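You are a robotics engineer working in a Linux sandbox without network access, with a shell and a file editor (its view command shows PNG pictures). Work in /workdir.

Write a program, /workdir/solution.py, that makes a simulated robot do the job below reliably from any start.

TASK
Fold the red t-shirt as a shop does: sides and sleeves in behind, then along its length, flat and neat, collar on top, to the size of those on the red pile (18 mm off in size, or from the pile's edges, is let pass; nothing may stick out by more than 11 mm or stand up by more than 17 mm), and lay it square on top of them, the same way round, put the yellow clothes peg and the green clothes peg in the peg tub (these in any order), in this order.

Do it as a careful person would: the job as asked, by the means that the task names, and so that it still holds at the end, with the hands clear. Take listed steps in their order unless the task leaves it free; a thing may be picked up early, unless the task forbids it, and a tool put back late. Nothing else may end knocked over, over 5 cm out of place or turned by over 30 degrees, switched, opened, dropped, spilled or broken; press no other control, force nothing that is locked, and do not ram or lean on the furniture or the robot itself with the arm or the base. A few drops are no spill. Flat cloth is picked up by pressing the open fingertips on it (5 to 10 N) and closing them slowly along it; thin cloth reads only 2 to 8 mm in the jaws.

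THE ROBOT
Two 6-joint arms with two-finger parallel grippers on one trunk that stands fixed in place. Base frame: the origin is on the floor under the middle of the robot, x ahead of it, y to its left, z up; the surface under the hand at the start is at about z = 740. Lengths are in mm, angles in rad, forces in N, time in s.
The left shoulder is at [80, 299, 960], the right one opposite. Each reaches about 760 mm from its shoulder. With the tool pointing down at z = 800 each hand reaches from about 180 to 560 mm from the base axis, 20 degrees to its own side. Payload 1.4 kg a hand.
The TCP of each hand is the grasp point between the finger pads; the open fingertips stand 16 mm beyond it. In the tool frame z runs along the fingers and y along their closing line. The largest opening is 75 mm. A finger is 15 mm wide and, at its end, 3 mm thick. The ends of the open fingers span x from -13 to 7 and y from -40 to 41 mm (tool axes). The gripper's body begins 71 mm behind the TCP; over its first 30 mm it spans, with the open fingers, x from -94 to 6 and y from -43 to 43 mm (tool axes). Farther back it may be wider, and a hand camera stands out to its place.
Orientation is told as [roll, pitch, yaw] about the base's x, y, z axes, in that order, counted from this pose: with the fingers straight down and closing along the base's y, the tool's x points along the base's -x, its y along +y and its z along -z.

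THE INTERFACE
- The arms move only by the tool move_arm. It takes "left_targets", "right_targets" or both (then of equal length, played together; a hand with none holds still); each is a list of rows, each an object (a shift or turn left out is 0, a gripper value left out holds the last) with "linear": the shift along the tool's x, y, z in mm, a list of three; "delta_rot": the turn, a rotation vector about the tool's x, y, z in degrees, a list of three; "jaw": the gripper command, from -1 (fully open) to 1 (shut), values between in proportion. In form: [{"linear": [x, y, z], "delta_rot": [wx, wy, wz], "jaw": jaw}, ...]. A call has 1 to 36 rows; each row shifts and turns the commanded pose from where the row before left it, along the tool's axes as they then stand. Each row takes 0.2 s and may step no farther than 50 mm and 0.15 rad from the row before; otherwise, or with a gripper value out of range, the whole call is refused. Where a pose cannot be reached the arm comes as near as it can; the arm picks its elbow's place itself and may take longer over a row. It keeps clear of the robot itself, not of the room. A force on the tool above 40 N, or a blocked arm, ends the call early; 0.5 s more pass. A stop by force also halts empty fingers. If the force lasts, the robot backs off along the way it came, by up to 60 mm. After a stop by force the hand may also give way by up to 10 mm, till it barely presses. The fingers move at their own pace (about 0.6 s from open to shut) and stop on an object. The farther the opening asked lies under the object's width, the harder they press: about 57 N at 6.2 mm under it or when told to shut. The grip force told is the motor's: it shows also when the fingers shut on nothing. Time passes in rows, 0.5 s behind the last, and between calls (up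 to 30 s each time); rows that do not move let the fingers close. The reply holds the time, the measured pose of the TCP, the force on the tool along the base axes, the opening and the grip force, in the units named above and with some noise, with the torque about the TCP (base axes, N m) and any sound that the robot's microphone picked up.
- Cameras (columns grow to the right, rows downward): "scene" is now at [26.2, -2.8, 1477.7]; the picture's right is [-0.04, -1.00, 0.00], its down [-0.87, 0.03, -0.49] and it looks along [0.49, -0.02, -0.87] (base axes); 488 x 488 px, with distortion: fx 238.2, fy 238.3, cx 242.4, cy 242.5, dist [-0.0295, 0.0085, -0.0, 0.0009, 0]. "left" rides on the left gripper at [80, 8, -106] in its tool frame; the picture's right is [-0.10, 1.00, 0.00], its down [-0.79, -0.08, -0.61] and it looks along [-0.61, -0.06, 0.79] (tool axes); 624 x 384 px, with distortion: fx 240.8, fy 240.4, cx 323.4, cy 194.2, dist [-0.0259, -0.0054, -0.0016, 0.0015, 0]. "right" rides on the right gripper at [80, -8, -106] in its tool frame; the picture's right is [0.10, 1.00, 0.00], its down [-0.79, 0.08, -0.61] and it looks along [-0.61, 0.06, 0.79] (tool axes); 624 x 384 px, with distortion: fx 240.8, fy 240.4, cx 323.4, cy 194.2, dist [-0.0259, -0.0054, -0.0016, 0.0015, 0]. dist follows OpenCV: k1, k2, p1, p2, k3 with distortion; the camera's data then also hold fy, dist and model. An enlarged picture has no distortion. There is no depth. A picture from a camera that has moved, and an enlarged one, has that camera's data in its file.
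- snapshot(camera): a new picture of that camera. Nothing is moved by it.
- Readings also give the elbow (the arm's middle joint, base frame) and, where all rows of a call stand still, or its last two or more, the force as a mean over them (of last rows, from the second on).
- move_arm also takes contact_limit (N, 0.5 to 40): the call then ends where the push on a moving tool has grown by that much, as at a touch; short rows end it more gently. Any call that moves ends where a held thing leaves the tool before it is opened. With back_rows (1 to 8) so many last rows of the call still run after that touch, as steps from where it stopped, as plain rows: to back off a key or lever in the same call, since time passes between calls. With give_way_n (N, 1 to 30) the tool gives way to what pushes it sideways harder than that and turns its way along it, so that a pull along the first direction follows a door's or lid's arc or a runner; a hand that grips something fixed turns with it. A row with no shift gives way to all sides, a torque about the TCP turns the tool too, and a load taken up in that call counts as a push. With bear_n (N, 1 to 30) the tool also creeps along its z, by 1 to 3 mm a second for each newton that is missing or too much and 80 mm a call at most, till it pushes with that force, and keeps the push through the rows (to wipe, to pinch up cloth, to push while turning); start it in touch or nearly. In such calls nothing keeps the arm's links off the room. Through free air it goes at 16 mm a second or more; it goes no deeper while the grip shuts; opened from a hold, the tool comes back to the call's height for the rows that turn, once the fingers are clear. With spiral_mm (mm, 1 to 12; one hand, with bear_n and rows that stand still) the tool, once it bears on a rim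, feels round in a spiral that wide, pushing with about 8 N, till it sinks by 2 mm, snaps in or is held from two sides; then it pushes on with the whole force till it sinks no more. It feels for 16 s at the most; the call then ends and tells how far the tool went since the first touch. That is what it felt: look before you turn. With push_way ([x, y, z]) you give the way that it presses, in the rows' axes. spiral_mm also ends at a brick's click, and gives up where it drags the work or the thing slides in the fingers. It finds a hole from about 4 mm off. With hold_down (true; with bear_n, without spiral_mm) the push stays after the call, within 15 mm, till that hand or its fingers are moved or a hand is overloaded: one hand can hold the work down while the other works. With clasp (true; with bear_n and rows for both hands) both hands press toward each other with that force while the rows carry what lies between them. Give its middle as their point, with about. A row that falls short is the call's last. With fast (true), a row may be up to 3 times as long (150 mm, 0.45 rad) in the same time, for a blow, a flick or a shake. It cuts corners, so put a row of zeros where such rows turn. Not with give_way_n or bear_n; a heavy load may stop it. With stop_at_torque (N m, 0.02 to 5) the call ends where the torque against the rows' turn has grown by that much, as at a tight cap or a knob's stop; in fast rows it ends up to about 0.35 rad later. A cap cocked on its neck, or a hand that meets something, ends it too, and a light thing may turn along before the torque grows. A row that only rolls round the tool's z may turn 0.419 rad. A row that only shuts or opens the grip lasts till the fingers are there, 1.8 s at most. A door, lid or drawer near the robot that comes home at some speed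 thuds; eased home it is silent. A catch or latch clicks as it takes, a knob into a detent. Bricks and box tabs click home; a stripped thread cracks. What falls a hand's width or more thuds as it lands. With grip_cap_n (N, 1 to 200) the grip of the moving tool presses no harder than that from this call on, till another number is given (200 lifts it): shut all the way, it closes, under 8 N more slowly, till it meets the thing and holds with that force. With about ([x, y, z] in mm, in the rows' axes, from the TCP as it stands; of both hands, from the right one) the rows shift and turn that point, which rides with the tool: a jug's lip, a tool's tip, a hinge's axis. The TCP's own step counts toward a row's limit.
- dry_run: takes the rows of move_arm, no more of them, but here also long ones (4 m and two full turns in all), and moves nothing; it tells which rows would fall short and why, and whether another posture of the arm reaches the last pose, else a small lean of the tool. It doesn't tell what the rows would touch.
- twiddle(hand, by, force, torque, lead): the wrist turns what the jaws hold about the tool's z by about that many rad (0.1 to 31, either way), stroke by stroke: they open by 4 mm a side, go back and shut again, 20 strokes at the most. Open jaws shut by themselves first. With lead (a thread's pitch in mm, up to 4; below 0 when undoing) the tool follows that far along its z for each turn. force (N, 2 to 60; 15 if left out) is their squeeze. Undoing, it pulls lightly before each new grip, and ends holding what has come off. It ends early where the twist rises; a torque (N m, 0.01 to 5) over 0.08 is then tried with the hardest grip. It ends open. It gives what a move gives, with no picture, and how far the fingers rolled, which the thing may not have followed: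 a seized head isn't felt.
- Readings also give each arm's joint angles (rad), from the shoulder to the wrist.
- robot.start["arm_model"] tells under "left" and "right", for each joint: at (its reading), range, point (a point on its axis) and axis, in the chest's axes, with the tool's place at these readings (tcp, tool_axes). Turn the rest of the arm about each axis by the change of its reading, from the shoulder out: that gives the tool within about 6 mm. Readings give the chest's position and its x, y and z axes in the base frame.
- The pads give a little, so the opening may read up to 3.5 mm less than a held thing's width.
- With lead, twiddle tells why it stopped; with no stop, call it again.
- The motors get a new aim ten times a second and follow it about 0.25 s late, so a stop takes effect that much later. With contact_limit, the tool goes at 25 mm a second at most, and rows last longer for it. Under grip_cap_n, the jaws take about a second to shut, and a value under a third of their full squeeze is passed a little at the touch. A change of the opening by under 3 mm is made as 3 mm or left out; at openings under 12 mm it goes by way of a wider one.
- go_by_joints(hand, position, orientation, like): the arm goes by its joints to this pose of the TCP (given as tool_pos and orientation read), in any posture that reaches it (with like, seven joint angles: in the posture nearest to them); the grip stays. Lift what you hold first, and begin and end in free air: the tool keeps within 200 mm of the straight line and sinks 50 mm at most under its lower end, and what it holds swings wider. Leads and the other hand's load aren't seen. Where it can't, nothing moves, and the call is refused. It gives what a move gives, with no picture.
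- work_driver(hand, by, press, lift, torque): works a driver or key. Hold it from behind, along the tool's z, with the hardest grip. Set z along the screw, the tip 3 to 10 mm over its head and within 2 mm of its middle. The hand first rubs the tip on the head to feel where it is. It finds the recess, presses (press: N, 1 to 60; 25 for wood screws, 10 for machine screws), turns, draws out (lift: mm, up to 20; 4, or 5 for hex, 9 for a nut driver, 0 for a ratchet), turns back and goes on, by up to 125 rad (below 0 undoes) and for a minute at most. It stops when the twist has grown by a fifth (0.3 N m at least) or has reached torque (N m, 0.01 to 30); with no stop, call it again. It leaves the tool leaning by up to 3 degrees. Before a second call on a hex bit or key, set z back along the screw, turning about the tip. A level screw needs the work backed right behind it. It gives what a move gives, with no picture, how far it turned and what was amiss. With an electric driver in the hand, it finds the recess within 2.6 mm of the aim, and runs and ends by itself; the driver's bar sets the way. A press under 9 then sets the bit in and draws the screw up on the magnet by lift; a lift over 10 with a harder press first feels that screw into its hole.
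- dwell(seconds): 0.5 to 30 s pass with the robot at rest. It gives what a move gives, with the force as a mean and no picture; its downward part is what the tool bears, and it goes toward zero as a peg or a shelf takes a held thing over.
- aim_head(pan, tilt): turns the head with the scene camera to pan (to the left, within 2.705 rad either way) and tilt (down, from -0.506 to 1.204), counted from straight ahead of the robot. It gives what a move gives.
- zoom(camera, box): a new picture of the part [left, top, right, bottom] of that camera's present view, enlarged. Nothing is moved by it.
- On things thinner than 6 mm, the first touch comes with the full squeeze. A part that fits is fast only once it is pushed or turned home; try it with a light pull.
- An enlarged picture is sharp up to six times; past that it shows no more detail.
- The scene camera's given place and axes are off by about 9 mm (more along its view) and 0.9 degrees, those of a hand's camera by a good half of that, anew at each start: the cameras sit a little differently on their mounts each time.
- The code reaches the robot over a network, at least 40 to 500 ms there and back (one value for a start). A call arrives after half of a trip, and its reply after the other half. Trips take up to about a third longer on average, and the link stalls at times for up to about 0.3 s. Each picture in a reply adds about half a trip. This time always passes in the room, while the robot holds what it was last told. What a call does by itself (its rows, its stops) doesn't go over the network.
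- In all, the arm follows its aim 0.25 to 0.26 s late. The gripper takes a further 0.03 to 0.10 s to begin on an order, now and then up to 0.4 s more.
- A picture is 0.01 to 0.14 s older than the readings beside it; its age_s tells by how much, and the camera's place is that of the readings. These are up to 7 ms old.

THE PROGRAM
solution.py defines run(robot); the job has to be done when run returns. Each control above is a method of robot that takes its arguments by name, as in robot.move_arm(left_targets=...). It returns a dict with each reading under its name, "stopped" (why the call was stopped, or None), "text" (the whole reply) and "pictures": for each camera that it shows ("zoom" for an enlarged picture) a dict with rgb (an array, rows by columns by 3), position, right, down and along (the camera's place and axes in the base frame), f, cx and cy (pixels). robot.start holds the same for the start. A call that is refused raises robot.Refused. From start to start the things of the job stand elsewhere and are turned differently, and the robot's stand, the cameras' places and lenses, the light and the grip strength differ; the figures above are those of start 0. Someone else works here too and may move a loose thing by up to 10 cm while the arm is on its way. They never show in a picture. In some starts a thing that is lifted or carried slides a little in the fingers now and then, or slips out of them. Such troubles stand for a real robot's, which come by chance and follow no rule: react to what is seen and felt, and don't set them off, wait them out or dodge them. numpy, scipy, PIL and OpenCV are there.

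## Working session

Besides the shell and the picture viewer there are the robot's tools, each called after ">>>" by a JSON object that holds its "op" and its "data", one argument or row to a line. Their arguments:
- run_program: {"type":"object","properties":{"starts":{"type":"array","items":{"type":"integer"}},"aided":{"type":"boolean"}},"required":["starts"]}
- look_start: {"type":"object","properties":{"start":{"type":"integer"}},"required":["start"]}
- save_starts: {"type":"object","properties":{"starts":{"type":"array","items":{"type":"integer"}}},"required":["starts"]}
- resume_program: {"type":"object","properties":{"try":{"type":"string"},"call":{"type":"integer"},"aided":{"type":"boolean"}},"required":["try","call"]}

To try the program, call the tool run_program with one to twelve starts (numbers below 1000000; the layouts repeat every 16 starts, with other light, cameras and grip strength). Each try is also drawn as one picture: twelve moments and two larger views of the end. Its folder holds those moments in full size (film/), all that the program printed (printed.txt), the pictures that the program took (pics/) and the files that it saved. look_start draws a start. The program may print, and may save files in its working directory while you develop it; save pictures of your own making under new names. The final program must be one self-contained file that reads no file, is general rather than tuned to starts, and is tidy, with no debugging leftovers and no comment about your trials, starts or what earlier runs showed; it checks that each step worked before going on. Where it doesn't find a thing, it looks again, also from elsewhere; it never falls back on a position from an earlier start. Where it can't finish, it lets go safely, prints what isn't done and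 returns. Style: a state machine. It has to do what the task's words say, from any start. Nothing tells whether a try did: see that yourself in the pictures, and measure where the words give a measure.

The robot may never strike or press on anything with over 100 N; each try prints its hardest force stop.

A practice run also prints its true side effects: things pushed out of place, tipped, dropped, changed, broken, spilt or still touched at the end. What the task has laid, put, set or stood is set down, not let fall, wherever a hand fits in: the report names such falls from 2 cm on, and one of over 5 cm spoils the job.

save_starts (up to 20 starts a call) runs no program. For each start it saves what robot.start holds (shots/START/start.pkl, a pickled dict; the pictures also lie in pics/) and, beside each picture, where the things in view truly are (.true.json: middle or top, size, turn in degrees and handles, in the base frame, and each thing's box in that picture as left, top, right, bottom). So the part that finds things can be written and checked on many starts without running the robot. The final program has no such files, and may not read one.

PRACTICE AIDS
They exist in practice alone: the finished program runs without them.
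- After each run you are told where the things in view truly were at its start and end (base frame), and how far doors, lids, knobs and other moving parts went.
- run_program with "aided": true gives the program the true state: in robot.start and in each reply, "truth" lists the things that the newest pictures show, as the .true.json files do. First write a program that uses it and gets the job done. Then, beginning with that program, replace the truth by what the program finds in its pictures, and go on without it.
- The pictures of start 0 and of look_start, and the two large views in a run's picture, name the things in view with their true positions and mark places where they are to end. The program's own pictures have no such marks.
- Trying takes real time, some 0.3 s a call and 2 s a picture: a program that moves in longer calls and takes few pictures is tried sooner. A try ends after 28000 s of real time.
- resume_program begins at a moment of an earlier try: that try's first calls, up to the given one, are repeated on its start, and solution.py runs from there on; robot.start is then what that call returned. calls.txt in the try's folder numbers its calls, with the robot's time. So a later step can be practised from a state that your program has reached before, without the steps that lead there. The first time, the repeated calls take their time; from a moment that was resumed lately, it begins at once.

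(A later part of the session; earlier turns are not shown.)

```bash
cd /workdir; cat dev/f4_job.py
```

```text
# ---------------------------------------------------------------- the job

PARK = {"left": (np.array([290.0, 230, 930]), attitude(-0.2)), "right": (np.array([230.0, -540, 930]), attitude(-0.9))}
STRIP_WIDTH = 205.0     # between the two side folds
COLLAR_PART = 243.0     # from the collar to the cross fold
RIDGE = 44.0            # of the cloth on each side of the cross fold, this much stands between the fingers
INSIDE, SPREAD, INWARD, LIFT, PINCH_PITCH = 46.0, 3.0, 0.3, "roll", 0.5
FETCH_FORCE, RETURN_FORCE = 9.0, 8.0
PEG_GRIP, PEG_LIFT = 20.0, 54.0


class Job:
    """The steps of the job. Each raises Trouble if it finds that it has not worked."""

    def __init__(self, robot):
        self.body = Body(robot)
        self.eyes = Eyes(self.body)
        self.left, self.right = self.body.arms["left"], self.body.arms["right"]
        self.shirt = self.home = self.pile = self.tub = self.lane = self.strip = self.load = None
        self.pegs = {}
        self.undone = {"shirt": "the shirt is not folded and laid on the pile"}
        self.undone.update({colour: f"the {colour} peg is not in the tub" for colour in PEGS})

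    # ------------------------------------------------------------ looking

    def park(self, sides=SIDES):
        self.body.travel({side: PARK[side] for side in sides})

    def views(self, side, spots, depth):
        """The scene camera's view of some spots, then a hand camera's from over each, with the scene's between."""
        for spot in spots:
            yield self.eyes.close_up(spots, 150)
            try:
                yield self.eyes.look_at(side, at(spot, TABLE + 20), depth)
            except Barred:
                continue

    def seek(self, name, find, views):
        for view in views:
            found = find(view)
            seen(name, view, found)  # DEV
            if found is not None:
                return found
        raise Trouble(f"the {name} is not to be seen")

    def left_views(self):
        return self.views("left", [(300, 200), (480, 190), (260, 90), (400, 240), (560, 80)], 380)

    def see_tub(self):
        self.tub = self.seek("tub", find_tub, self.left_views())

    def see_peg(self, colour):
        self.pegs[colour] = self.seek(colour + " peg", lambda view: find_peg(view, colour), self.left_views())

    def pile_views(self, middle):
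        return self.views("right", middle + np.array([[0, 0], [-70, 0], [70, 40]]), 400)

    def see_pile(self, middle):
        """Finds the pile near a point: by its own top shirt, or by the print of the shirt laid on it."""
        def by_load(view):
            mark = find_print(view, PILE_TOP + 16, Frame(middle, self.pile.angle).place(self.load))
            return mark and mark.place(self.load.relate(Frame((0, 0), 0)))

        self.park()
        find = by_load if self.load else lambda view: find_pile(view, self.strip.frame if self.strip else self.shirt)
        self.pile = self.seek("pile", find, self.pile_views(middle))

    # ------------------------------------------------------------ getting ready

    def calibrate(self):
        """Finds the spread shirt, and on it how the arms and the cameras truly stand."""
        body, eyes = self.body, self.eyes
        self.park()
        aims = ((-0.3, 1.0), (-0.1, 1.1), (-0.5, 0.9))
        shirt = self.seek("spread shirt", find_flat_shirt, (eyes.aim(*aim) for aim in aims))
        overview, middle, shots = eyes.close_up(shirt.world(SHIRT)), shirt.origin[1], []
        for side, corners in (("right", ((320, max(middle - 250, -480)), (600, 0))),
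                              ("left", ((310, -190), (540, min(middle + 330, 170))))):
            arm = body.arms[side]
            for pose in survey_poses(arm, shirt, *corners, 12):
                try:
                    body.travel({side: pose}, {side: OPEN})
                except Barred:
                    continue
                shots.append((side, arm.joints, eyes.hand_picture(side)))
            self.park([side])
            eyes.fit_mount(side, [picture for hand, _, picture in shots if hand == side])
        self.shirt, misfits = eyes.fit_arms(shots, shirt)
        log('misfit', misfits, 'shirt', self.shirt.origin, np.degrees(self.shirt.angle))  # DEV
        if np.median(misfits) > 9:
            raise Trouble("the hands' pictures of the shirt do not agree")
        eyes.fit_scene(overview, self.shirt)
        eyes.scene()

    def survey(self):
        """Finds the pile, the tub and the pegs, and picks a lane for the folding that both hands reach."""
        self.see_pile(self.shirt.world([170, -400]))
        self.home = self.pile
        self.see_tub()
        for colour in PEGS:
            self.see_peg(colour)
        left_edge = min(17, rim(self.tub, TUB)[:, 1].min() - 30)
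        hem = max(205, self.shirt.origin[0] - 45)
        slant = (hem - 205) / 500
        self.lane = Frame((hem, left_edge - STRIP_WIDTH / 2 + 200 * slant), -slant)

    def clear_lane(self):
        """Sets aside any peg that lies in the lane."""
        def gap(peg):
            return room(self.lane.place(Frame((245, 0), 0)), (510, STRIP_WIDTH), rim(peg, PEG))

        for colour in PEGS:
            if gap(self.pegs[colour]) > 16:
                continue
            others = np.vstack([rim(self.tub, TUB)] + [rim(self.pegs[c], PEG) for c in PEGS if c != colour])
            nearest = np.clip(self.shirt.origin[0], 235, 268) + 45
            spots = [Frame(xy, 0) for xy in product(np.arange(nearest, 420, 10),
                                                    self.tub.origin[1] + np.arange(-100, 135, 10))]
            spot = max(spots, key=lambda s: min(gap(s) - 10, room(s, (90, 50), others), 25)
                       - 0.02 * distance(s, self.pegs[colour]))
            self.move_peg(colour, lambda _: spot, TABLE)
            if gap(self.pegs[colour]) < 10:
                raise Trouble(f"the {colour} peg still lies in the way")

    # ------------------------------------------------------------ the shirt

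    def take_shirt(self):
        """Pinches the line of the left fold: the left hand at the hem, the right hand at the shoulder."""
        body, left, right = self.body, self.left, self.right
        self.park()
        shirt, share = fit_pattern(self.eyes.close_up(self.shirt.world(SHIRT), 110), Outline([SHIRT]), self.shirt, 120)
        log('shirt again', self.shirt.local(shirt.origin), np.degrees(shirt.angle - self.shirt.angle), share)  # DEV
        if share > 0.5 and distance(shirt, self.shirt) > 8:
            self.shirt = shirt
        shirt, top, us = self.shirt, np.array([450, STRIP_WIDTH / 2]), np.arange(13, 46, 4.0)
        hem = us[pinch_up(body, "left", [shirt.world([u, top[1]]) for u in us], shirt.angle, 0.5)]
        self.grips = np.array([hem, top[0]])
        point = at(np.maximum(left.goal()[0][:2] + [3, 0], [215, -np.inf]), CLOTH + 30)
        body.glide({"left": (point, attitude(self.shirt.angle, -0.3, -0.7))})
        for _ in range(4):
            pull = next(d for d in range(400) if right.range_to(shirt.world(top - [d, 0])) < 632)
            if not pull:
                break
            point, shirt = self.draw_nearer(point, shirt, top, pull + 12)
        shoulder = shirt.world(top)
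        for lean in (-0.9, -1.05, None):
            try:
                pinch_up(body, "right", [shoulder], 0.7 * right.outward(shoulder) + 0.3 * shirt.angle)
                break
            except Barred:
                if lean is None:
                    raise
                body.glide({"left": (left.goal()[0] + [0, 12, 0], attitude(self.shirt.angle, -0.3, lean))})

    def draw_nearer(self, point, shirt, top, pull):
        """Draws the shirt by its hem, back and then up, and looks where its shoulder has come to."""
        heights = np.arange(330.0)
        hanging = np.sqrt(heights ** 2 + 340 * heights)
        gains = hanging - 170 * np.arcsinh(hanging / 170)
        back = min(pull, point[0] - 215)
        height = np.interp(np.interp(point[2] - CLOTH, heights, gains) + pull - back, gains, heights)
        point = at(point[:2] - [back, 0], CLOTH + height)
        self.body.glide({"left": (point, attitude(self.shirt.angle, -0.3, -0.7))})
        guess = shirt.place(Frame((-pull, 0), 0))
        outward = self.right.outward(guess.world(top))
        self.body.travel({"right": (at(guess.world(top) - 100 * heading(outward - 0.1), CLOTH + 130),
                                    attitude(outward - 0.2, 0.2))})
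        corner = Outline([SHIRT], lambda u, v: (u > 300) & (v > 50))
        shirt, share = fit_pattern(self.eyes.hand_view("right"), corner, guess, 70, 0.4)
        log('upper', point, guess.world(top), shirt.world(top), np.degrees(shirt.angle), share)  # DEV
        return point, shirt if share > 0.3 else guess

    def fold_sides(self):
        """Hangs the shirt from the left fold and lays it down to and fro, so that both sides come to lie behind."""
        body, lane, span, middle = self.body, self.lane, np.ptp(self.grips), self.grips.mean()
        starts = {side: arm.goal() for side, arm in body.arms.items()}
        line = starts["right"][0] - starts["left"][0]
        taut, along = span + 12, at(heading(lane.angle), 0)
        turn_at, height, run = -STRIP_WIDTH / 2 - 12, STRIP_WIDTH + 8, 230.0
        top = at(lane.world([middle, turn_at + run]), TABLE + 395)

        def hands(left, right):
            return {"left": (top, attitude(lane.angle, *left)), "right": (top, attitude(lane.angle + right[0], *right[1:]))}

        def sweep(count, first, last, place):
            paths = {side: [] for side in SIDES}
            for t in fractions(count):
                centre, direction, length = place(t)
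                for side, sign in zip(SIDES, SIGNS):
                    paths[side].append((centre - sign * length / 2 * unit(direction), blend(first[side], last[side], t)[1]))
            carry(body, paths)

        def lift(t):
            early, centre = min(1, 2 * t), starts["left"][0] + line / 2
            direction = at(heading(bearing(line) + t * wrap(lane.angle - bearing(line))),
                           (1 - early) * line[2] / span + early * 0.1)
            return (centre + (top - centre) * [t, t, min(1, 1.3 * t)], direction,
                    np.interp(t, [0, 1], [np.linalg.norm(line), taut]))

        def lay_side(t):
            out = run * (1 - t)
            z = np.interp(out, [0, 115, 195, run], [height, height + 112, 382, 395])
            return at(lane.world([middle, turn_at + out]), TABLE + z), along + 0.1 * np.clip((z - 290) / 105, 0, 1) * UP, taut

        def lay_front(t):
            z = TABLE + 13 + (1 - t) * (height - 13) + 10 * np.sin(np.pi * t)
            return at(lane.world([middle, turn_at + t * (STRIP_WIDTH + 5)]), z), along, np.interp(t, [0.8, 1], [taut, span + 5])

        high, low = hands((0, -0.7), (0.3, 0.5)), hands((-0.1, -0.95), (0.15, 0.5))
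        sweep(15, starts, high, lift)
        sweep(13, high, low, lay_side)
        sweep(13, low, hands((-0.4, -0.3), (0.3, 0.55, -0.2)), lay_front)
        withdraw(body, SIDES)
        self.see_strip()

    def see_strip(self):
        self.park()
        view = self.eyes.close_up(self.lane.world(rectangle(500, 260) + [250, 0]))
        self.strip = strip = Strip(cloth_outline(view, TABLE + 5, self.pile), self.lane)
        seen('strip', view, strip.frame); log('strip widths', strip.widths, 'length', strip.length, 'edges', strip.edges(245))  # DEV
        if strip.length < 440 or strip.widths.min() < 160 or strip.widths.max() > 250:
            raise Trouble("the sides of the shirt did not fold in")

    def fetch_pile(self):
        """Slides the pile up beside the shirt, where both hands reach over it."""
        outline = self.strip.frame.world(self.strip.outline)
        goal = Frame((max(335, self.shirt.origin[0] + 55), 0), max(self.strip.frame.angle, 0) + 0.05)
        beside = goal.local(outline)
        goal = goal.place(Frame((0, beside[np.abs(beside[:, 0]) < 140, 1].min() - PILE[1] / 2 - 14), 0))
        self.undone["pile"] = "the pile is not back in its place"
        for attempt in range(5):
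            off = goal.relate(self.pile)
            log('pile off', off.origin, np.degrees(off.angle))  # DEV
            if attempt and abs(off.origin[0]) < 10 and -12 < off.origin[1] < 10 and abs(off.angle) < 0.07:
                return
            aim = goal.place(Frame((0, -min(14, distance(goal, self.pile) / 15)), 0))
            slide(self.body, self.pile, aim, PILE_TOP, FETCH_FORCE)
            self.see_pile(aim.origin)
        if distance(goal, self.pile) > 30:
            raise Trouble("the pile does not come beside the shirt")

    def take_middle(self):
        """Pinches up all layers across the middle of the strip; the first pinch only raises the ridge."""
        body, frame, u = self.body, self.strip.frame, self.strip.length - COLLAR_PART
        edges = self.strip.edges(u)
        half = max(np.ptp(edges) / 2 - INSIDE, 48)
        line = frame.place(Frame((u, edges.mean()), 0))
        poses = {side: (at(line.world([0, sign * half]), CLOTH + 5), attitude(line.angle - sign * np.pi / 2, PINCH_PITCH))
                 for side, sign in zip(SIDES, SIGNS)}
        body.travel({s: (poses[s][0] + at(25 * sign * line.axes[1], 90), poses[s][1]) for s, sign in zip(SIDES, SIGNS)})
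        for attempt, force in enumerate((8, 10, 10)):
            pinch(body, poses, 66, force)
            log('grip widths', [arm.width for arm in body.arms.values()])  # DEV
            if attempt and all(arm.holds(5.7 if attempt == 1 else 4.5) for arm in body.arms.values()):
                self.hold = Hold(body, line)
                return
            body.grip(SIDES, 66)
        raise Trouble("the pinch does not take all layers of the shirt")

    def lay_on_pile(self):
        """Lifts the strip by its middle, so that it doubles, and lays it on the pile from the collar end on."""
        hold, pile, hang = self.hold, self.pile, COLLAR_PART - RIDGE
        line, collar = Frame(hold.knot[:2], hold.knot[3]), PILE[0] / 2 + 3

        def over_lane(u, height, trail, inward):
            return [*line.world([u, 0]), TABLE + height, line.angle, trail, inward * INWARD]

        def over_pile(back, height, trail, inward):
            return [*pile.world([collar - back * hang, 0]), PILE_TOP + height * hang, pile.angle, trail, inward * INWARD]

        back = max(-200, 245 - line.origin[0])
        if LIFT == "roll":
            lift = [over_lane(-40, 90, 0.1, 0.3), over_lane(back + 60, 130, 0.2, 0.5), over_lane(back, 130, 0.3, 0.5),
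                    over_lane(back + 90, 235, 0.2, 1), over_lane(back + 110, 275, 0.2, 1)]
        elif LIFT == "peel":
            lift = [over_lane(25, 90, 0.1, 0.5), over_lane(70, 190, 0.1, 1), over_lane(70, 275, 0.2, 1)]
        else:
            lift = [over_lane(0, 90, 0.1, 0.5), over_lane(0, 275, 0.2, 1)]
        hold.move(lift, 24)
        shot(self, 'c2')  # DEV
        hold.move([over_pile(0.08, 1.17, 0.3, 1), over_pile(-0.07, 1.15, 0.3, 1)], 22)
        shot(self, 'c3')  # DEV
        hold.move([over_pile(*knot) for knot in ((-0.04, 1.0, 0.3, 1), (0.26, 0.885, 0.3, 1), (0.61, 0.6, 0.35, 0.8),
                                                 (0.9, 0.25, 0.35, 0.3), (1.0, 0.06, 0.35, 0))], 16)
        hold.release()

    def check_shirt(self):
        """Measures the folded shirt against the pile."""
        self.park()
        pile, view = self.pile, self.eyes.close_up(self.pile.world(rectangle(*PILE)), 50)
        mark = find_print(view, PILE_TOP + 16, pile)
        seen('load', view, mark)  # DEV
        if mark is None:
            raise Trouble("the shirt's front does not show on the pile")
        self.load = pile.relate(mark)
        outline = pile.local(cloth_outline(view, PILE_TOP + 8))
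        log('packet', outline.min(axis=0), outline.max(axis=0), np.ptp(outline, axis=0), 'print', self.load.origin, np.degrees(self.load.angle))  # DEV
        if (np.abs(outline).max(axis=0) > np.divide(PILE, 2) + 30).any():
            raise Trouble("the shirt does not lie square on the pile")
        del self.undone["shirt"]

    def return_pile(self):
        """Slides the pile, with the shirt on it, back to where it stood."""
        for _ in range(4):
            off = self.home.relate(self.pile)
            log('home off', off.origin, np.degrees(off.angle))  # DEV
            if np.linalg.norm(off.origin) < 22 and abs(off.angle) < 0.2:
                self.undone.pop("pile", None)
                return
            slide(self.body, self.pile, self.home, PILE_TOP + 8, RETURN_FORCE)
            self.pile = self.home
            self.see_pile(self.home.origin)
        raise Trouble("the pile does not go back to its place")

    # ------------------------------------------------------------ the pegs

    def take_peg(self, colour, goal, level):
        """Grips a peg, after a last look from just above it, and lifts it. Returns the fingers' pitch."""
        body, arm = self.body, self.left
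        for _ in range(5):
            peg = self.pegs[colour]
            z = TUB_FLOOR if room(self.tub, TUB, peg.origin) < 0 else TABLE
            pitch = min(np.arange(-0.5, 0.51, 0.1), key=lambda p: 0.3 * abs(p) + 2 * peg_pose(arm, peg, z, p)[0]
                        + min(peg_pose(arm, goal, level, p)[0], 9))
            pose = peg_pose(arm, peg, z, pitch)[1]
            if pose is None:
                raise Trouble(f"the {colour} peg is out of reach")
            body.travel({"left": (pose[0] + 75 * UP, pose[1])}, {"left": 48})
            view = self.eyes.hand_view("left")
            found = find_peg(view, colour)
            seen(colour + ' peg', view, found)  # DEV
            if found is None:
                self.see_peg(colour)
                continue
            self.pegs[colour] = found
            if distance(found, peg) < 12 and abs(np.sin(found.angle - peg.angle)) < 0.2:
                break
        else:
            raise Trouble(f"the {colour} peg does not stay in view")
        point = at(found.origin, pose[0][2])
        tool = spun(pose[1], wrap(2 * (found.angle - peg.angle)) / 2)
        log('peg pose', point, np.degrees(facing(tool)), tool[:, 2] * 100)  # DEV
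        body.follow({"left": [(point + height * UP, tool) for height in (60, 45, 30, 18, 8, 0)]})
        body.grip(["left"], 0, grip_cap_n=PEG_GRIP)
        body.follow({"left": [(point + share * PEG_LIFT * UP, tool) for share in fractions(3)]})
        if not arm.holds(10):
            raise Trouble(f"the {colour} peg is not in the fingers")
        return pitch

    def move_peg(self, colour, find_goal, level):
        """Carries a peg low to a goal and sets it down there. find_goal is given the hand's view, if there is one."""
        body, arm, goal = self.body, self.left, find_goal(None)
        pitch = self.take_peg(colour, goal, level)
        for _ in range(4):
            pose = peg_pose(arm, goal, level + 2, pitch)[1]
            if pose is None:
                raise Trouble(f"the place for the {colour} peg is out of reach")
            point, tool = pose
            body.travel({"left": (at(point, TABLE + 4 + PEG_LIFT), tool)})
            err(body, "left")  # DEV
            before, goal = goal, find_goal(self.eyes.hand_view("left"))
            if not arm.holds(10):
                raise Trouble(f"the {colour} peg slipped out of the fingers")
            if distance(before, goal) < 12 and abs(np.sin(goal.angle - before.angle)) < 0.15:
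                break
        point, tool = at(goal.origin, point[2]), spun(tool, wrap(2 * (goal.angle - before.angle)) / 2)
        body.follow({"left": [(point + height * UP, tool) for height in (46, 34, 22, 10, 0)]})
        err(body, "left")  # DEV
        body.grip(["left"], arm.width + 13, grip_cap_n=200)
        body.follow({"left": [(point + height * UP, tool) for height in (12, 30, 55, 85)]})
        self.pegs[colour] = goal
        self.see_near(colour)

    def see_near(self, colour):
        """Looks for a peg with the left hand as it stands, and failing that from elsewhere."""
        views = chain([self.eyes.hand_view("left")], self.left_views())
        self.pegs[colour] = self.seek(colour + " peg", lambda view: find_peg(view, colour), views)

    def in_tub(self, colour):
        return bool((np.abs(self.tub.local(rim(self.pegs[colour], PEG))) < np.divide(TUB, 2) + 4).all())

    def berth(self, colour, view):
        """The place for a peg along one side of the tub: the side that the other peg leaves free."""
        if view is not None:
            tub = find_tub(view)
            seen('tub', view, tub)  # DEV
            self.tub = tub or self.seek("tub", find_tub, self.left_views())
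        other = next(self.pegs[c] for c in PEGS if c != colour)
        away = other.origin if room(self.tub, TUB, other.origin) < 0 else self.left.base
        return self.tub.place(Frame((0, -np.copysign(17, self.tub.local(away)[1])), 0))

    def put_pegs(self):
        """Puts each peg in the tub, unless it is seen to lie there."""
        self.park()
        self.see_tub()
        for colour in PEGS:
            self.see_peg(colour)
        for colour in PEGS:
            if not self.in_tub(colour):
                self.move_peg(colour, lambda view: self.berth(colour, view), TUB_FLOOR)
            if not self.in_tub(colour):
                raise Trouble(f"the {colour} peg does not lie in the tub")
            self.undone.pop(colour, None)

    # ------------------------------------------------------------ ending

    def let_go(self):
        """Sets down what the hands hold, opens them and takes them clear."""
        def ground(point):
            for frame, size, level in ((self.pile, np.add(PILE, 40), PILE_TOP + 12), (self.tub, np.add(TUB, 20), TUB_RIM)):
                if frame is not None and room(frame, size, point) < 0:
                    return level
            return TABLE + 6

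        def shift(sides, height):
            goals = {side: self.body.arms[side].goal() for side in sides}
            if goals:
                self.body.glide({s: (at(point, height(point)), tool) for s, (point, tool) in goals.items()})

        holding = [side for side, arm in self.body.arms.items() if arm.holds()]
        for step in (lambda: shift(holding, ground), lambda: self.body.grip(SIDES, 45, grip_cap_n=200),
                     lambda: shift(SIDES, lambda point: max(point[2], TABLE + 150)),
                     lambda: self.park(["left"]), lambda: self.park(["right"])):
            try:
                step()
            except (Trouble, self.body.robot.Refused):
                continue


# state: (tries, the state that follows, the state to go on with when all tries have failed)
STATES = {
    "calibrate": (2, "survey", None),
    "survey": (2, "clear_lane", None),
    "clear_lane": (3, "take_shirt", "take_shirt"),
    "take_shirt": (2, "fold_sides", "put_pegs"),
    "fold_sides": (1, "fetch_pile", "put_pegs"),
    "fetch_pile": (2, "take_middle", "return_pile"),
    "take_middle": (2, "lay_on_pile", "return_pile"),
    "lay_on_pile": (1, "check_shirt", "check_shirt"),
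    "check_shirt": (1, "return_pile", "return_pile"),
    "return_pile": (2, "put_pegs", "put_pegs"),
    "put_pegs": (5, None, None),
}


def run(robot):
    job, state, failures = Job(robot), "calibrate", 0
    while state:
        tries, following, fallback = STATES[state]
        try:
            getattr(job, state)()
            state, failures = following, 0
        except (Trouble, robot.Refused) as trouble:
            print(f"{state}: {str(trouble)[:200]}")
            job.let_go()
            state, failures = (state, failures + 1) if failures + 1 < tries else (fallback, 0)
    job.let_go()
    print("Not done: " + "; ".join(job.undone.values()) + "." if job.undone else "Done.")
```

```bash
cd /workdir; sed -n 355,415p dev/f1_core.py; cat dev/f2_see.py
```

```text
                raise Trouble(verdict)
            reply = self.take(self.robot.move_arm(**targets, **options))
            for s in tracks:
                self.arms[s].command = reached[s][min(first + 36, total) - 1]
                if widths and s in widths:
                    self.arms[s].opening = widths[s][-1]
            if reply["stopped"] or "out of reach" in reply["text"]:
                for s in tracks:
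                    self.arms[s].rest()
                raise Trouble(reply["stopped"] or "a hand could not go all the way")
        return reply

    def run(self, tracks, widths=None, settle=True, **options):
        """Runs joint tracks, each joint commanded ahead by its friction for as long as it turns."""
        commands = {}
        for side, track in tracks.items():
            arm = self.arms[side]
            steps = np.diff([arm.joints] + list(track), axis=0)
            commands[side] = [q + arm.friction(q) * np.clip(step / 0.003, -1, 1) for q, step in zip(track, steps)]
            commands[side] += [commands[side][-1], track[-1]] if settle else [track[-1]]
        reply = self.send(commands, {s: list(w) + [w[-1]] * 2 for s, w in (widths or {}).items()}, **options)
        for side, track in tracks.items():
            self.arms[side].aim = track[-1]
        return reply

    def follow(self, paths, widths=None, yield_by=1.8, **options):
        """Takes the fingertips through poses, one a row. Where a pose is out of reach, the attitude gives."""
        tracks = {s: [self.arms[s].reach(pose, yield_by) for pose in paths[s]] for s in paths}
        return self.run(tracks, widths, **options)

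    def glide(self, goals, step=25.0, widths=None, **options):
        """Straight lines to poses."""
        starts = {side: self.arms[side].goal() for side in goals}
        strides = [stride(starts[side], goals[side]) for side in goals]
        count = int(max(max(length / step, angle / 0.09) for length, angle in strides)) + 1
        paths = {s: [blend(starts[s], goals[s], (i + 1) / count) for i in range(count)] for s in goals}
        return self.follow(paths, {s: [w] * count for s, w in (widths or {}).items()}, **options)

    def travel(self, goals, widths=None, **options):
        """Goes through free air by the joints, arching where the hand would dip on the way."""
        ends, count = {}, 1
        for side, goal in goals.items():
            arm = self.arms[side]
            ends[side] = arm.reach(goal, 1.0)
            length, angle = stride(arm.goal(), goal)
            count = max(count, int(max(length / 38, angle / 0.11, np.abs(ends[side] - arm.aim).max() / 0.12)) + 1)
        tracks = {}
        for side, goal in goals.items():
            arm, tracks[side] = self.arms[side], []
            floor = min(arm.goal()[0][2], goal[0][2])
            for i in range(1, count + 1):
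                q = arm.aim + (ends[side] - arm.aim) * i / count
                point, tool = arm.pose(q)
                raised = arm.solve((at(point, floor), tool), 1.0) if point[2] < floor - 3 else None
                tracks[side].append(q if raised is None else raised)
        return self.run(tracks, {s: [w] * count for s, w in (widths or {}).items()}, **options)

    def grip(self, sides, opening, **options):
        """Sets the opening of some hands and leaves the arms as they are."""
        for side in sides:
            self.arms[side].opening = opening


# ---------------------------------------------------------------- finding things

TUB, PEG, PILE = (135.0, 100.0), (80.0, 23.0), (244.0, 215.0)
TUB_FLOOR, TUB_RIM, PILE_TOP = TABLE + 4, TABLE + 40, TABLE + 41
PEGS = ("green", "yellow")
GRID, CELL = Frame((120, -950), 0), 1.5
COLOURS = {
    "yellow": lambda r, g, b: (b < 0.58 * g) & (g > 0.6 * r) & (g < 1.05 * r) & (r > 45),
    "green": lambda r, g, b: (g > 1.12 * r + 2) & (g > 1.1 * b) & (g > 30),
    "blue": lambda r, g, b: (b > 1.35 * r) & (b > 1.1 * g) & (b > 30),
}

# A shirt of the pile from above, about its middle: the collar end, the print and the lettering.
PILE_MARKS = Outline([
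    np.array([[60, 103], [80, 105], [89, 100], [94, 91], [110, 91], [114, 25], [110, 24], [108, -26], [116, -46],
              [106, -56], [103, -89], [100, -95], [93, -95], [88, -105], [60, -106]], float),
    np.array([[-3, 44.5], [-82.5, 40], [-83.5, -37.5], [-2.5, -35]]),
    np.array([[-95.5, 60], [-125, 60], [-125, -54], [-96, -54]]),
], lambda u, v: (u > 62) | ((u < 0) & (u > -98)))
PILE_PRINT, PILE_LEVEL = np.array([-43.0, 3.0]), PILE_TOP - 9


def rim(frame, size):
    """Points round a rectangle centred on a frame."""
    return Outline([frame.world(rectangle(*size))]).points[::6]


def table_plan(view, z):
    return view.plan(GRID, np.arange(0, 750, CELL), np.arange(0, 1550, CELL), z)


def contours(mask):
    """The outlines of a mask's patches on the table plan, the largest first."""
    found = cv2.findContours(mask.astype(np.uint8), cv2.RETR_EXTERNAL, cv2.CHAIN_APPROX_NONE)[0]
    return [GRID.world(line[:, 0, ::-1] * CELL) for line in sorted(found, key=cv2.contourArea, reverse=True)]


def patches(view, colour, z):
    """The patches of a colour on the level z: the frame and the size of each, and the share of red round it."""
    plan = table_plan(view, z)
    red = is_red(plan)
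    mask = cv2.morphologyEx(COLOURS[colour](*channels(plan)).astype(np.uint8), cv2.MORPH_CLOSE,
                            cv2.getStructuringElement(cv2.MORPH_ELLIPSE, (9, 9)))
    for points in contours(cv2.morphologyEx(mask, cv2.MORPH_OPEN, np.ones((2, 2))))[:12]:
        centre, size, angle = cv2.minAreaRect(points.astype(np.float32))
        frame, size = Frame(centre, np.radians(angle) + (size[1] > size[0]) * np.pi / 2), np.sort(size)[::-1] + CELL
        around = np.clip(GRID.local(rim(frame, size + 16)) / CELL, 0, np.array(red.shape) - 1).astype(int)
        yield frame, size, red[tuple(around.T)].mean(), points


def find_peg(view, colour):
    """The place of a peg, with u along it, or None."""
    for frame, (length, width), red, points in patches(view, colour, TABLE + 9):
        if 68 < length < 108 and 12 < width < 44 and (colour != "yellow" or red < 0.3):
            moments = cv2.moments(points.astype(np.float32))
            return Frame(frame.origin, np.arctan2(2 * moments["mu11"], moments["mu20"] - moments["mu02"]) / 2)
    return None


def find_tub(view):
    """The place of the tub, with u along it, or None. The sides away from the camera show the bare rim."""
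    for frame, size, _, _ in patches(view, "blue", TUB_RIM):
        for turned, extents in ((0, size), (np.pi / 2, size[::-1])):
            box, extra = Frame(frame.origin, frame.angle + turned), extents - TUB
            camera = box.local(view.place)
            wall = np.maximum(np.abs(camera) - np.divide(TUB, 2), 0) * 40 / (view.place[2] - TABLE)
            if (extra > -14).all() and (extra < wall + 12).all():
                return Frame(box.world(-np.sign(camera) * np.clip(extra, 0, wall) / 2), box.angle)
    return None


def find_prints(view, z):
    """The places of the shirts' square prints on the level z."""
    return [frame for frame, size, red, _ in patches(view, "yellow", z) if size[0] < 110 and size[1] > 62 and red > 0.5]


def find_print(view, z, guess):
    """The print near a guess, with the direction of its sides that is nearest to the guess's, or None."""
    for frame in find_prints(view, z):
        if distance(frame, guess) < 140:
            return Frame(frame.origin, guess.angle + wrap(4 * (frame.angle - guess.angle)) / 4)
    return None


def fit_pattern(view, outline, guess, reach=80, turns=0.6, z=CLOTH):
    """The frame, near a guess, in which the cloth's edges lie on an outline; and the share of that which is seen."""
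    cell, centre = 3.0, outline.points.mean(axis=0)
    half = int(np.linalg.norm(outline.points - centre, axis=1).max() / cell) + 6
    span = np.arange(-half - int(reach / cell), half + int(reach / cell) + 1) * cell
    plan = view.plan(Frame(guess.world(centre), 0), span, span, z)
    red = is_red(plan)
    signs = (red * 1.0 - (~red & (plan[..., 0] > 90))).astype(np.float32)
    best = (-np.inf, guess)
    for angle in guess.angle + np.arange(-turns, turns + 0.01, 0.04):
        weights = np.zeros((2 * half + 1,) * 2, np.float32)
        for gap in (-12, -8, -4, 4, 8, 12):
            cells = np.round(Frame((0, 0), angle).world(outline.points - centre + gap * outline.normals) / cell)
            weights[tuple(cells.astype(int).T + half)] = np.sign(gap)
        _, score, _, (col, row) = cv2.minMaxLoc(cv2.matchTemplate(signs, weights, cv2.TM_CCORR))
        middle = guess.world(centre) + span[[row + half, col + half]]
        best = max(best, (score / np.abs(weights).sum(), Frame(middle - Frame((0, 0), angle).world(centre), angle)),
                   key=lambda fit: fit[0])
    frame, pixels = best[1], red_edges(view.rgb)
    if len(pixels) < 30:
        return frame, 0.0
    edges = view.onto(pixels, z)
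    tree, marks, normals = cKDTree(edges), outline.points[::3], outline.normals[::3]
    for scale in (4, 3, 3, 2, 2, 2):
        gap, nearest = tree.query(frame.world(marks))
        errors = dot(frame.local(edges[nearest]) - marks, normals)
        slopes = np.c_[normals, marks[:, 0] * normals[:, 1] - marks[:, 1] * normals[:, 0]]
        weighted = slopes.T / ((1.5 * scale) ** 2 + gap ** 2) * (gap < 5 * scale)
        change = np.linalg.solve(weighted @ slopes + 1e-6 * np.eye(3), weighted @ errors)
        frame = Frame(frame.world(change[:2]), frame.angle + change[2])
    return frame, float(np.mean(gap < 5))


def find_flat_shirt(view):
    """The place of the spread shirt (origin in the middle of the hem, u toward the collar), or None."""
    cell, reach = 6.0, 60
    xs, ys = np.arange(-100, 1100, cell), np.arange(-1000, 700, cell)
    red = is_red(view.plan(Frame((0, 0), 0), xs, ys, CLOTH)).astype(np.float32)
    best = (0.0, None)
    for angle in np.radians(np.arange(-180, 180, 4)):
        shape = np.zeros((2 * reach + 1,) * 2, np.float32)
        corners = Frame((0, 0), angle).world(SHIRT - [250, 0]) / cell + reach
        cv2.fillPoly(shape, [np.round(corners[:, ::-1]).astype(np.int32)], 1.0)
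        weights = 1.5 * shape - 0.5 * cv2.dilate(shape, np.ones((9, 9)))
        _, score, _, (col, row) = cv2.minMaxLoc(cv2.matchTemplate(red, weights, cv2.TM_CCORR))
        middle = np.array([xs[row + reach], ys[col + reach]])
        best = max(best, (score / shape.sum(), Frame(middle - 250 * heading(angle), angle)), key=lambda b: b[0])
    return best[1] if best[0] > 0.7 else None


def find_pile(view, shirt):
    """The place of the pile's top shirt (origin in its middle, u toward the collar), or None."""
    for mark in find_prints(view, PILE_LEVEL):
        if abs(shirt.local(mark.origin)[1]) > 130:
            frame, share = fit_pattern(view, PILE_MARKS, Frame(mark.origin - PILE_PRINT, 0), 60, 0.8, PILE_LEVEL)
            log('pile share', round(share, 2))  # DEV
            if share > 0.6:
                return frame
    return None


def cloth_outline(view, z, pile=None):
    """Points round the largest red patch on the level z, leaving out the pile if its place is given."""
    red = is_red(table_plan(view, z)).astype(np.uint8)
    if pile is not None:
        box = [at(corner, level) for corner in pile.world(rectangle(*np.add(PILE, 12))) for level in (TABLE, PILE_TOP)]
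        cells = np.round(GRID.local(view.onto(view.project(box), z)) / CELL).astype(np.int32)
        cv2.fillConvexPoly(red, cv2.convexHull(cells[:, ::-1].copy()), 0)
    red = cv2.morphologyEx(red, cv2.MORPH_OPEN, np.ones((3, 3)))
    found = contours(cv2.morphologyEx(red, cv2.MORPH_CLOSE, np.ones((3, 3))))
    if not found:
        raise Trouble("the shirt is not in view")
    return found[0]


def border(points, start, end, sign):
    """The straight line v = offset + slope * u along one side of an outline, between two values of u."""
    us = np.arange(start, end, 6.0)
    near = np.abs(points[:, 0] - us[:, None]) < 3
    seen = near.any(axis=1)
    if seen.sum() < 5:
        raise Trouble("an edge of the shirt is not in view")
    us, vs = us[seen], sign * np.where(near, sign * points[:, 1], -np.inf).max(axis=1)[seen]
    weights = np.ones(len(us))
    for _ in range(10):
        slope, offset = np.polyfit(us, vs, 1, w=weights)
        weights = (1 + ((vs - offset - slope * us) / 3) ** 2) ** -0.5
    return np.array([offset, slope])


class Strip:
    """The shirt with its sides folded in. Its frame lies in the middle of the hem, with u toward the collar."""

    def __init__(self, outline, guess):
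        left, right = (border(guess.local(outline), 30, 440, sign) for sign in SIGNS)
        offset, slope = (left + right) / 2
        frame = guess.place(Frame((0, offset), np.arctan(slope)))
        self.frame = frame.place(Frame((border(frame.local(outline)[:, ::-1], -85, 85, -1)[0], 0), 0))
        self.outline = self.frame.local(outline)
        self.length = self.outline[:, 0].max()
        self.widths = np.array([(left - right) @ [1, u] for u in (30, 440)])

    def edges(self, u):
        """The v of the left and the right edge."""
        return np.array([border(self.outline, u - 45, u + 45, sign) @ [1, u] for sign in SIGNS])
```

```bash
cd /workdir; cat dev/o_base.py dev/o_dry.py dev/o_plain.py dev/mk.py; cat dev/m2.py dev/onpile.py dev/tops.py
```

```text
# ================================================================ DEV
import pickle, time, base64, zlib, traceback
np.set_printoptions(precision=1, suppress=True, linewidth=200)
LOGF = open('log.txt', 'a'); JOB = []; COUNT = [0]
def log(*a):
    print(*a, file=LOGF, flush=True)
class Spy:
    def __init__(self, robot):
        self._r = robot; self.start = robot.start; self.Refused = robot.Refused; self.n = 0; self.t = robot.start.get('time_s', 0); self.seen = {}; self.piles = {}; self.note(robot.start.get('truth'))
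    def note(self, truth):
        for t in truth or []:
            old = self.seen.get(t['name'])
            if old and 'peg' in t['name'] and 'centre' in t and np.linalg.norm(np.subtract(old['centre'], t['centre'])) > 4: log('      moved', t['name'], old['centre'], t['centre'], t.get('yaw'), t.get('tilt'))
            self.seen[t['name']] = t
            if 'folded' in t['name']: self.piles[t['centre'][2] > 760] = t
    def __getattr__(self, name):
        f = getattr(self._r, name)
        def g(**k):
            r = f(**k); self.n += 1
            if name == 'dry_run' and 'every row' in r['text']: return r
            rows = max([len(v) for kk, v in k.items() if kk.endswith('targets')] + [0])
            opts = {kk: v for kk, v in k.items() if not kk.endswith('targets')}
            t = r.get('time_s', self.t); self.t = t
            extra = [l for l in r['text'].split('\n') if not l.startswith(('left_', 'right_', 'left joints', 'right joints', 'chest', 'head', 'time_s', 'truth'))]
            st = ''
            if 'left_width' in r and name in ('move_arm', 'dwell', 'go_by_joints'):
                st = ' '.join(f"{s[0]}:w{r[s+'_width']} F{r[s+'_wrist_force']}" for s in SIDES if s + '_targets' in k or name != 'move_arm')
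            log(f"  #{self.n} t={t} {name} {rows or ''} {opts or ''} {st} {r['stopped'] or ''} {' | '.join(extra)[:300] if name not in ('snapshot','zoom') else ''}")
            self.note(r.get('truth'))
            return r
        return g
def save_view(name, v):
    cv2.imwrite(name + '.jpg', v.rgb[:, :, ::-1], [cv2.IMWRITE_JPEG_QUALITY, 93]); pickle.dump(vars(v), open(name + '.pkl', 'wb'))
def err(body, *sides):
    for side in sides:
        a = body.arms[side]; p, R = a.pose(); g, G = a.goal()
        log(f"{side} at {p} err {p-g} w {a.width} tool z {R[:,2]*100}")
def true_frame(job, t, turn=0):
    T0 = job.true0; S = getattr(job, 'shirt0', None) or job.shirt or T0
    return S.place(T0.relate(Frame(t['centre'], np.radians(t['yaw'] + turn))))
def seen(name, view, found):
    job = JOB[0]; R = job.body.robot; COUNT[0] += 1; tag = f"v{COUNT[0]:02d}_{name.replace(' ', '_')}"; save_view(tag, view); s = ''
    t = R.piles.get(True) if name == 'pile' else R.seen.get({'tub': 'peg tub'}.get(name, name.replace(' peg', ' clothes peg')))
    if t and found is not None and 'yaw' in t and job.true0:
        e = true_frame(job, t, 90 * (name == 'pile')).relate(found); s = f"ERR {e.origin} {np.degrees(wrap(2 * e.angle) / 2):.1f}"
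    if name in ('strip', 'load') and 'red t-shirt' in R.seen and job.true0:
        t = R.seen['red t-shirt']; F = found if name == 'strip' else job.pile; f = lambda p: np.r_[F.local(job.shirt0.world(job.true0.local(np.array(p)))), p[2]].round().astype(int).tolist()
        s = f"top_z {t['top_z']} neck {f(t['neck']) if t.get('neck') else None} own {[f(p) for p in t.get('own_corners', [])]}"
    if name == 'pile': s += ' ' + str([(p['centre'][:2], p['yaw']) for k, p in sorted(R.piles.items(), reverse=True)])
    log('seen', tag, 'scene' if view.place[2] > 1400 else 'hand', None if found is None else f"{found.origin} {np.degrees(found.angle):.1f}", s)
def shot(job, name, hands=(), box=((190, 90), (700, 90), (190, -400), (700, -400))):
    save_view(name, job.eyes.close_up(np.array(box), 20))
    for s in hands: save_view(name + s, job.eyes.hand_view(s))
    t = job.body.robot.seen.get('red t-shirt')
    if t: log(name, 'truth', 'top', t['top_z'], 'neck', t.get('neck'), 'own', np.array(t.get('own_corners', 0)).astype(int).tolist())
def pack(v):
    if isinstance(v, (Frame, Strip, Hold)): return ('@' + type(v).__name__, {k: pack(x) for k, x in vars(v).items() if k != 'body'})
    return {k: pack(x) for k, x in v.items()} if isinstance(v, dict) else v
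def unpack(v, body):
    if isinstance(v, tuple) and len(v) == 2 and isinstance(v[0], str) and v[0][0] == '@':
        o = object.__new__(globals()[v[0][1:]]); vars(o).update(unpack(v[1], body))
        if v[0] == '@Hold': o.body = body
        return o
    return {k: unpack(x, body) for k, x in v.items()} if isinstance(v, dict) else v
def mark(job, name):
    state = dict(arms={s: dict(vars(a)) for s, a in job.body.arms.items()}, eyes=(job.eyes.shift, job.eyes.spin), n=job.body.robot.n,
                 job=pack({k: v for k, v in vars(job).items() if k not in ('body', 'eyes', 'left', 'right')}))
    pickle.dump(state, open('state_' + name + '.pkl', 'wb')); log('=====', name, job.body.robot.n, job.body.robot.t)
HEMS = [(197,-104),(188,-188),(248,-257),(234,-245),(234,-295),(264,-282),(184,-245),(200,-200),(234,-95),(194,-100),(184,-245),(234,-245),(284,-195),(234,-245),(192,-98),(256,-90)]
def layout_of(robot):
    T = {t['name']: t for t in robot.start.get('truth') or []}
    if not T: return -1
    C = np.array(T['red t-shirt']['own_corners'])[:2, :2].mean(0)
    c = [i for i, h in enumerate(HEMS) if np.linalg.norm(C - h) < 3]
    if len(c) > 1:
        g = T['green clothes peg']['centre'][0] if 'green clothes peg' in T else 0
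        c = [{342: 3, 269: 11, 379: 13, 281: 6, 301: 10}[min((342, 269, 379, 281, 301), key=lambda v: abs(v - g))]]
    return c[0] if c else -1
def run(robot):
    robot = Spy(robot); job = Job(robot); JOB[:] = [job]; state, failures = 'calibrate', 0; job.true0 = None; job.lay = -1
    if robot.start['time_s'] < 1:
        t = robot.seen.get('red t-shirt'); job.lay = layout_of(robot)
        if t: hem = np.array(t['own_corners'])[:2, :2].mean(0); job.true0 = Frame(hem, bearing(np.array(t['neck'][:2]) - hem))
    else:
        saved = min(SAVED, key=lambda s: sum(np.abs(s['arms'][h]['joints'] - np.array(robot.start[h + '_joint angles'])[JOINTS]).sum() for h in SIDES))
        for h in SIDES: vars(job.body.arms[h]).update(saved['arms'][h])
        job.eyes.shift, job.eyes.spin = saved['eyes']; robot.n = saved['n']; vars(job).update(unpack(saved['job'], job.body)); state = saved['step']; job.eyes.scene()
    setup(job)
    while state:
        tries, following, fallback = STATES[state]
        try:
            mark(job, state); getattr(job, state)()
            if state == 'calibrate': job.shirt0 = job.shirt
            after(job, state)
            state, failures = following, 0
        except (Trouble, robot.Refused) as trouble:
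            print(f"{state}: {str(trouble)[:150]}"); log('TROUBLE', state, trouble); log(traceback.format_exc()[-600:]); save_view('trouble_' + state, job.eyes.scene())
            job.let_go()
            state, failures = (state, failures + 1) if failures + 1 < tries else (fallback, 0)
    mark(job, 'end'); job.let_go()
    print('t', robot.t, 'undone', list(job.undone))
def after(job, state): pass

# cloth-free: perception, drags, pegs
def test_drags(job):
    R = job.body.robot; home = job.home
    outline = Outline([job.shirt.world(SHIRT)]).points
    d = max([d for d in range(0, 200, 5) if room(Frame(home.origin + [0, d], home.angle), PILE, outline) > 25] + [0]); log('room', d)
    if d < 60: return
    def state():
        job.eyes.look_at('right', at(job.pile.origin, 780), 380)
        a, b = (true_frame(job, R.piles[k], 90) for k in (True, False)); r = a.relate(b)
        return np.r_[r.origin, np.degrees(r.angle)]
    s0 = state()
    for force, step, opening in DRAGS[job.lay % len(DRAGS)]:
        globals().update(DRAG_STEP=step, DRAG_OPENING=opening)
        for goal in (Frame(home.origin + [0, d], home.angle), home):
            slide(job.body, job.pile, goal, PILE_TOP, force); job.see_pile(goal.origin); s1 = state(); e = goal.relate(job.pile)
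            log('DRAG', force, step, opening, 'd', d, 'slip', s1 - s0, 'off', e.origin, round(np.degrees(e.angle), 1)); s0 = s1
DRAGS = [[(9, 18, 70), (15, 18, 70), (9, 40, 70)], [(15, 18, 70), (9, 18, 30), (9, 18, 70)], [(15, 40, 70), (5, 18, 70), (21, 18, 70)]]
def setup(job):
    Job.test_drags = test_drags
    STATES.update(survey=(2, 'test_drags', None), test_drags=(1, 'put_pegs', 'put_pegs'))
def setup(job): pass
"""mk.py [OVERLAY [RUN STEP]...] : solution.py from the parts; without an overlay the final form"""
import sys,glob,pickle,base64,zlib,os,re
D='/workdir/dev/'
text=''.join(open(D+p+'.py').read() for p in ('f1_core','f2_see','f3_hands','f4_job'))
if len(sys.argv)<2:
    text=''.join(l for l in text.splitlines(True) if not l.rstrip().endswith('# DEV'))
else:
    S=[]
    for run,step in zip(sys.argv[2::2],sys.argv[3::2]):
        out=[]
        for d in sorted(glob.glob(f'/workdir/runs/{run}*'),key=lambda d:int(re.findall(r'\d+',d)[-1])):
            f=f'{d}/state_{step}.pkl'
            if not os.path.exists(f): continue
            s=pickle.load(open(f,'rb')); s['step']=step
            moves=[int(l.split()[0]) for l in open(d+'/calls.txt') if l.split()[-1] in('move_arm','dwell','aim_head') and int(l.split()[0])<=s['n']]
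            s['n']=moves[-1]; S.append(s); out.append(f"{os.path.basename(d)}:{s['n']}")
        print(step,*out)
    text+=open(D+'o_base.py').read()+f"\nSAVED = pickle.loads(zlib.decompress(base64.b64decode({base64.b64encode(zlib.compress(pickle.dumps(S)))!r})))\n"+open(D+sys.argv[1]+'.py').read()
open('/workdir/solution.py','w').write(text)
"""m2.py COLS files... -> /tmp/a.png, tiles of equal size (hand pictures cropped to their middle)"""
import sys,os,cv2,numpy as np
cols=int(sys.argv[1]); S=int(os.environ.get('S',min(460,1900//cols))); ims=[]
for f in sys.argv[2:]:
    im=cv2.imread(f) if os.path.exists(f) else np.zeros((9,9,3),np.uint8)
    h,w=im.shape[:2]
    if w>h*1.3: im=im[:300,w//2-190:w//2+190]
    im=cv2.resize(im,(S,int(S*0.9)),interpolation=cv2.INTER_AREA if im.shape[1]>S else cv2.INTER_CUBIC); cv2.putText(im,f.split('start')[-1][:-4],(3,12),0,0.45,(0,255,255),1); ims.append(im)
ims+=[np.zeros_like(ims[0])]*(-len(ims)%cols)
cv2.imwrite('/tmp/a.png',np.vstack([np.hstack(ims[i:i+cols]) for i in range(0,len(ims),cols)]))
"""onpile.py RUN NAME [z] -> top views in the top slab's true frame"""
import sys,re,glob,os; sys.path.insert(0,'/workdir/dev')
from tops import *
run,name=sys.argv[1:3]; z=float(sys.argv[3]) if len(sys.argv)>3 else 793; ims=[]
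for d in sorted(glob.glob(f'/workdir/runs/{run}*'),key=lambda d:int(re.findall(r'\d+',d)[-1])):
    if not os.path.exists(f'{d}/{name}.pkl'): continue
    st=[f for f in (f'{d}/state_return_pile.pkl',f'{d}/state_end.pkl') if os.path.exists(f)]
    if not st: continue
    p=pickle.load(open(st[0 if name[0]=='f' else -1],'rb'))['job']['pile']; F=Frame(*p[1:]); s=0.75
    im=view(f'{d}/{name}.pkl').plan(F,np.arange(170,-170,-s),np.arange(160,-160,-s),z).copy()
    for g,c in ((0,(0,0,255)),(18,(0,160,0))):
        cv2.rectangle(im,(int((160-107.5-g)/s),int((170-122-g)/s)),(int((160+107.5+g)/s),int((170+122+g)/s)),c,1)
    cv2.putText(im,d.split('start')[-1],(4,16),0,0.6,(0,0,0),2); ims.append(im)
grid(ims,min(4,len(ims)))
"""tops.py COLS x0 x1 y0 y1 scale z files(pkl)... -> /tmp/a.png top views"""
import sys,pickle; sys.path.insert(0,'/workdir/dev')
from p1_core import *
def view(f):
    v=View.__new__(View); vars(v).update(pickle.load(open(f,'rb'))); return v
def top(v,x0,x1,y0,y1,s,z,label=''):
    im=v.plan(Frame((0,0),0),np.arange(x1,x0,-s),np.arange(y1,y0,-s),z).copy()
    for x in range(int(np.ceil(x0/100))*100,int(x1),100):
        r=int((x1-x)/s); im[r:r+1,::6]=(0,0,255); cv2.putText(im,str(x),(2,r),0,0.35,(0,0,255))
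    for y in range(int(np.ceil(y0/100))*100,int(y1),100):
        r=int((y1-y)/s); im[::6,r:r+1]=(0,0,255); cv2.putText(im,str(y),(r,10),0,0.35,(0,0,255))
    cv2.putText(im,label,(4,im.shape[0]-6),0,0.5,(0,120,0),2); return im
def grid(ims,cols):
    ims=ims+[np.zeros_like(ims[0])]*(-len(ims)%cols)
    cv2.imwrite('/tmp/a.png',np.vstack([np.hstack(ims[i:i+cols]) for i in range(0,len(ims),cols)])[:,:,::-1])
if __name__=='__main__':
    import os
    a=[float(v) for v in sys.argv[2:8]]
    grid([top(view(f),*a,f.split('start')[-1][:-4]) for f in sys.argv[8:] if os.path.exists(f)],int(sys.argv[1]))
```

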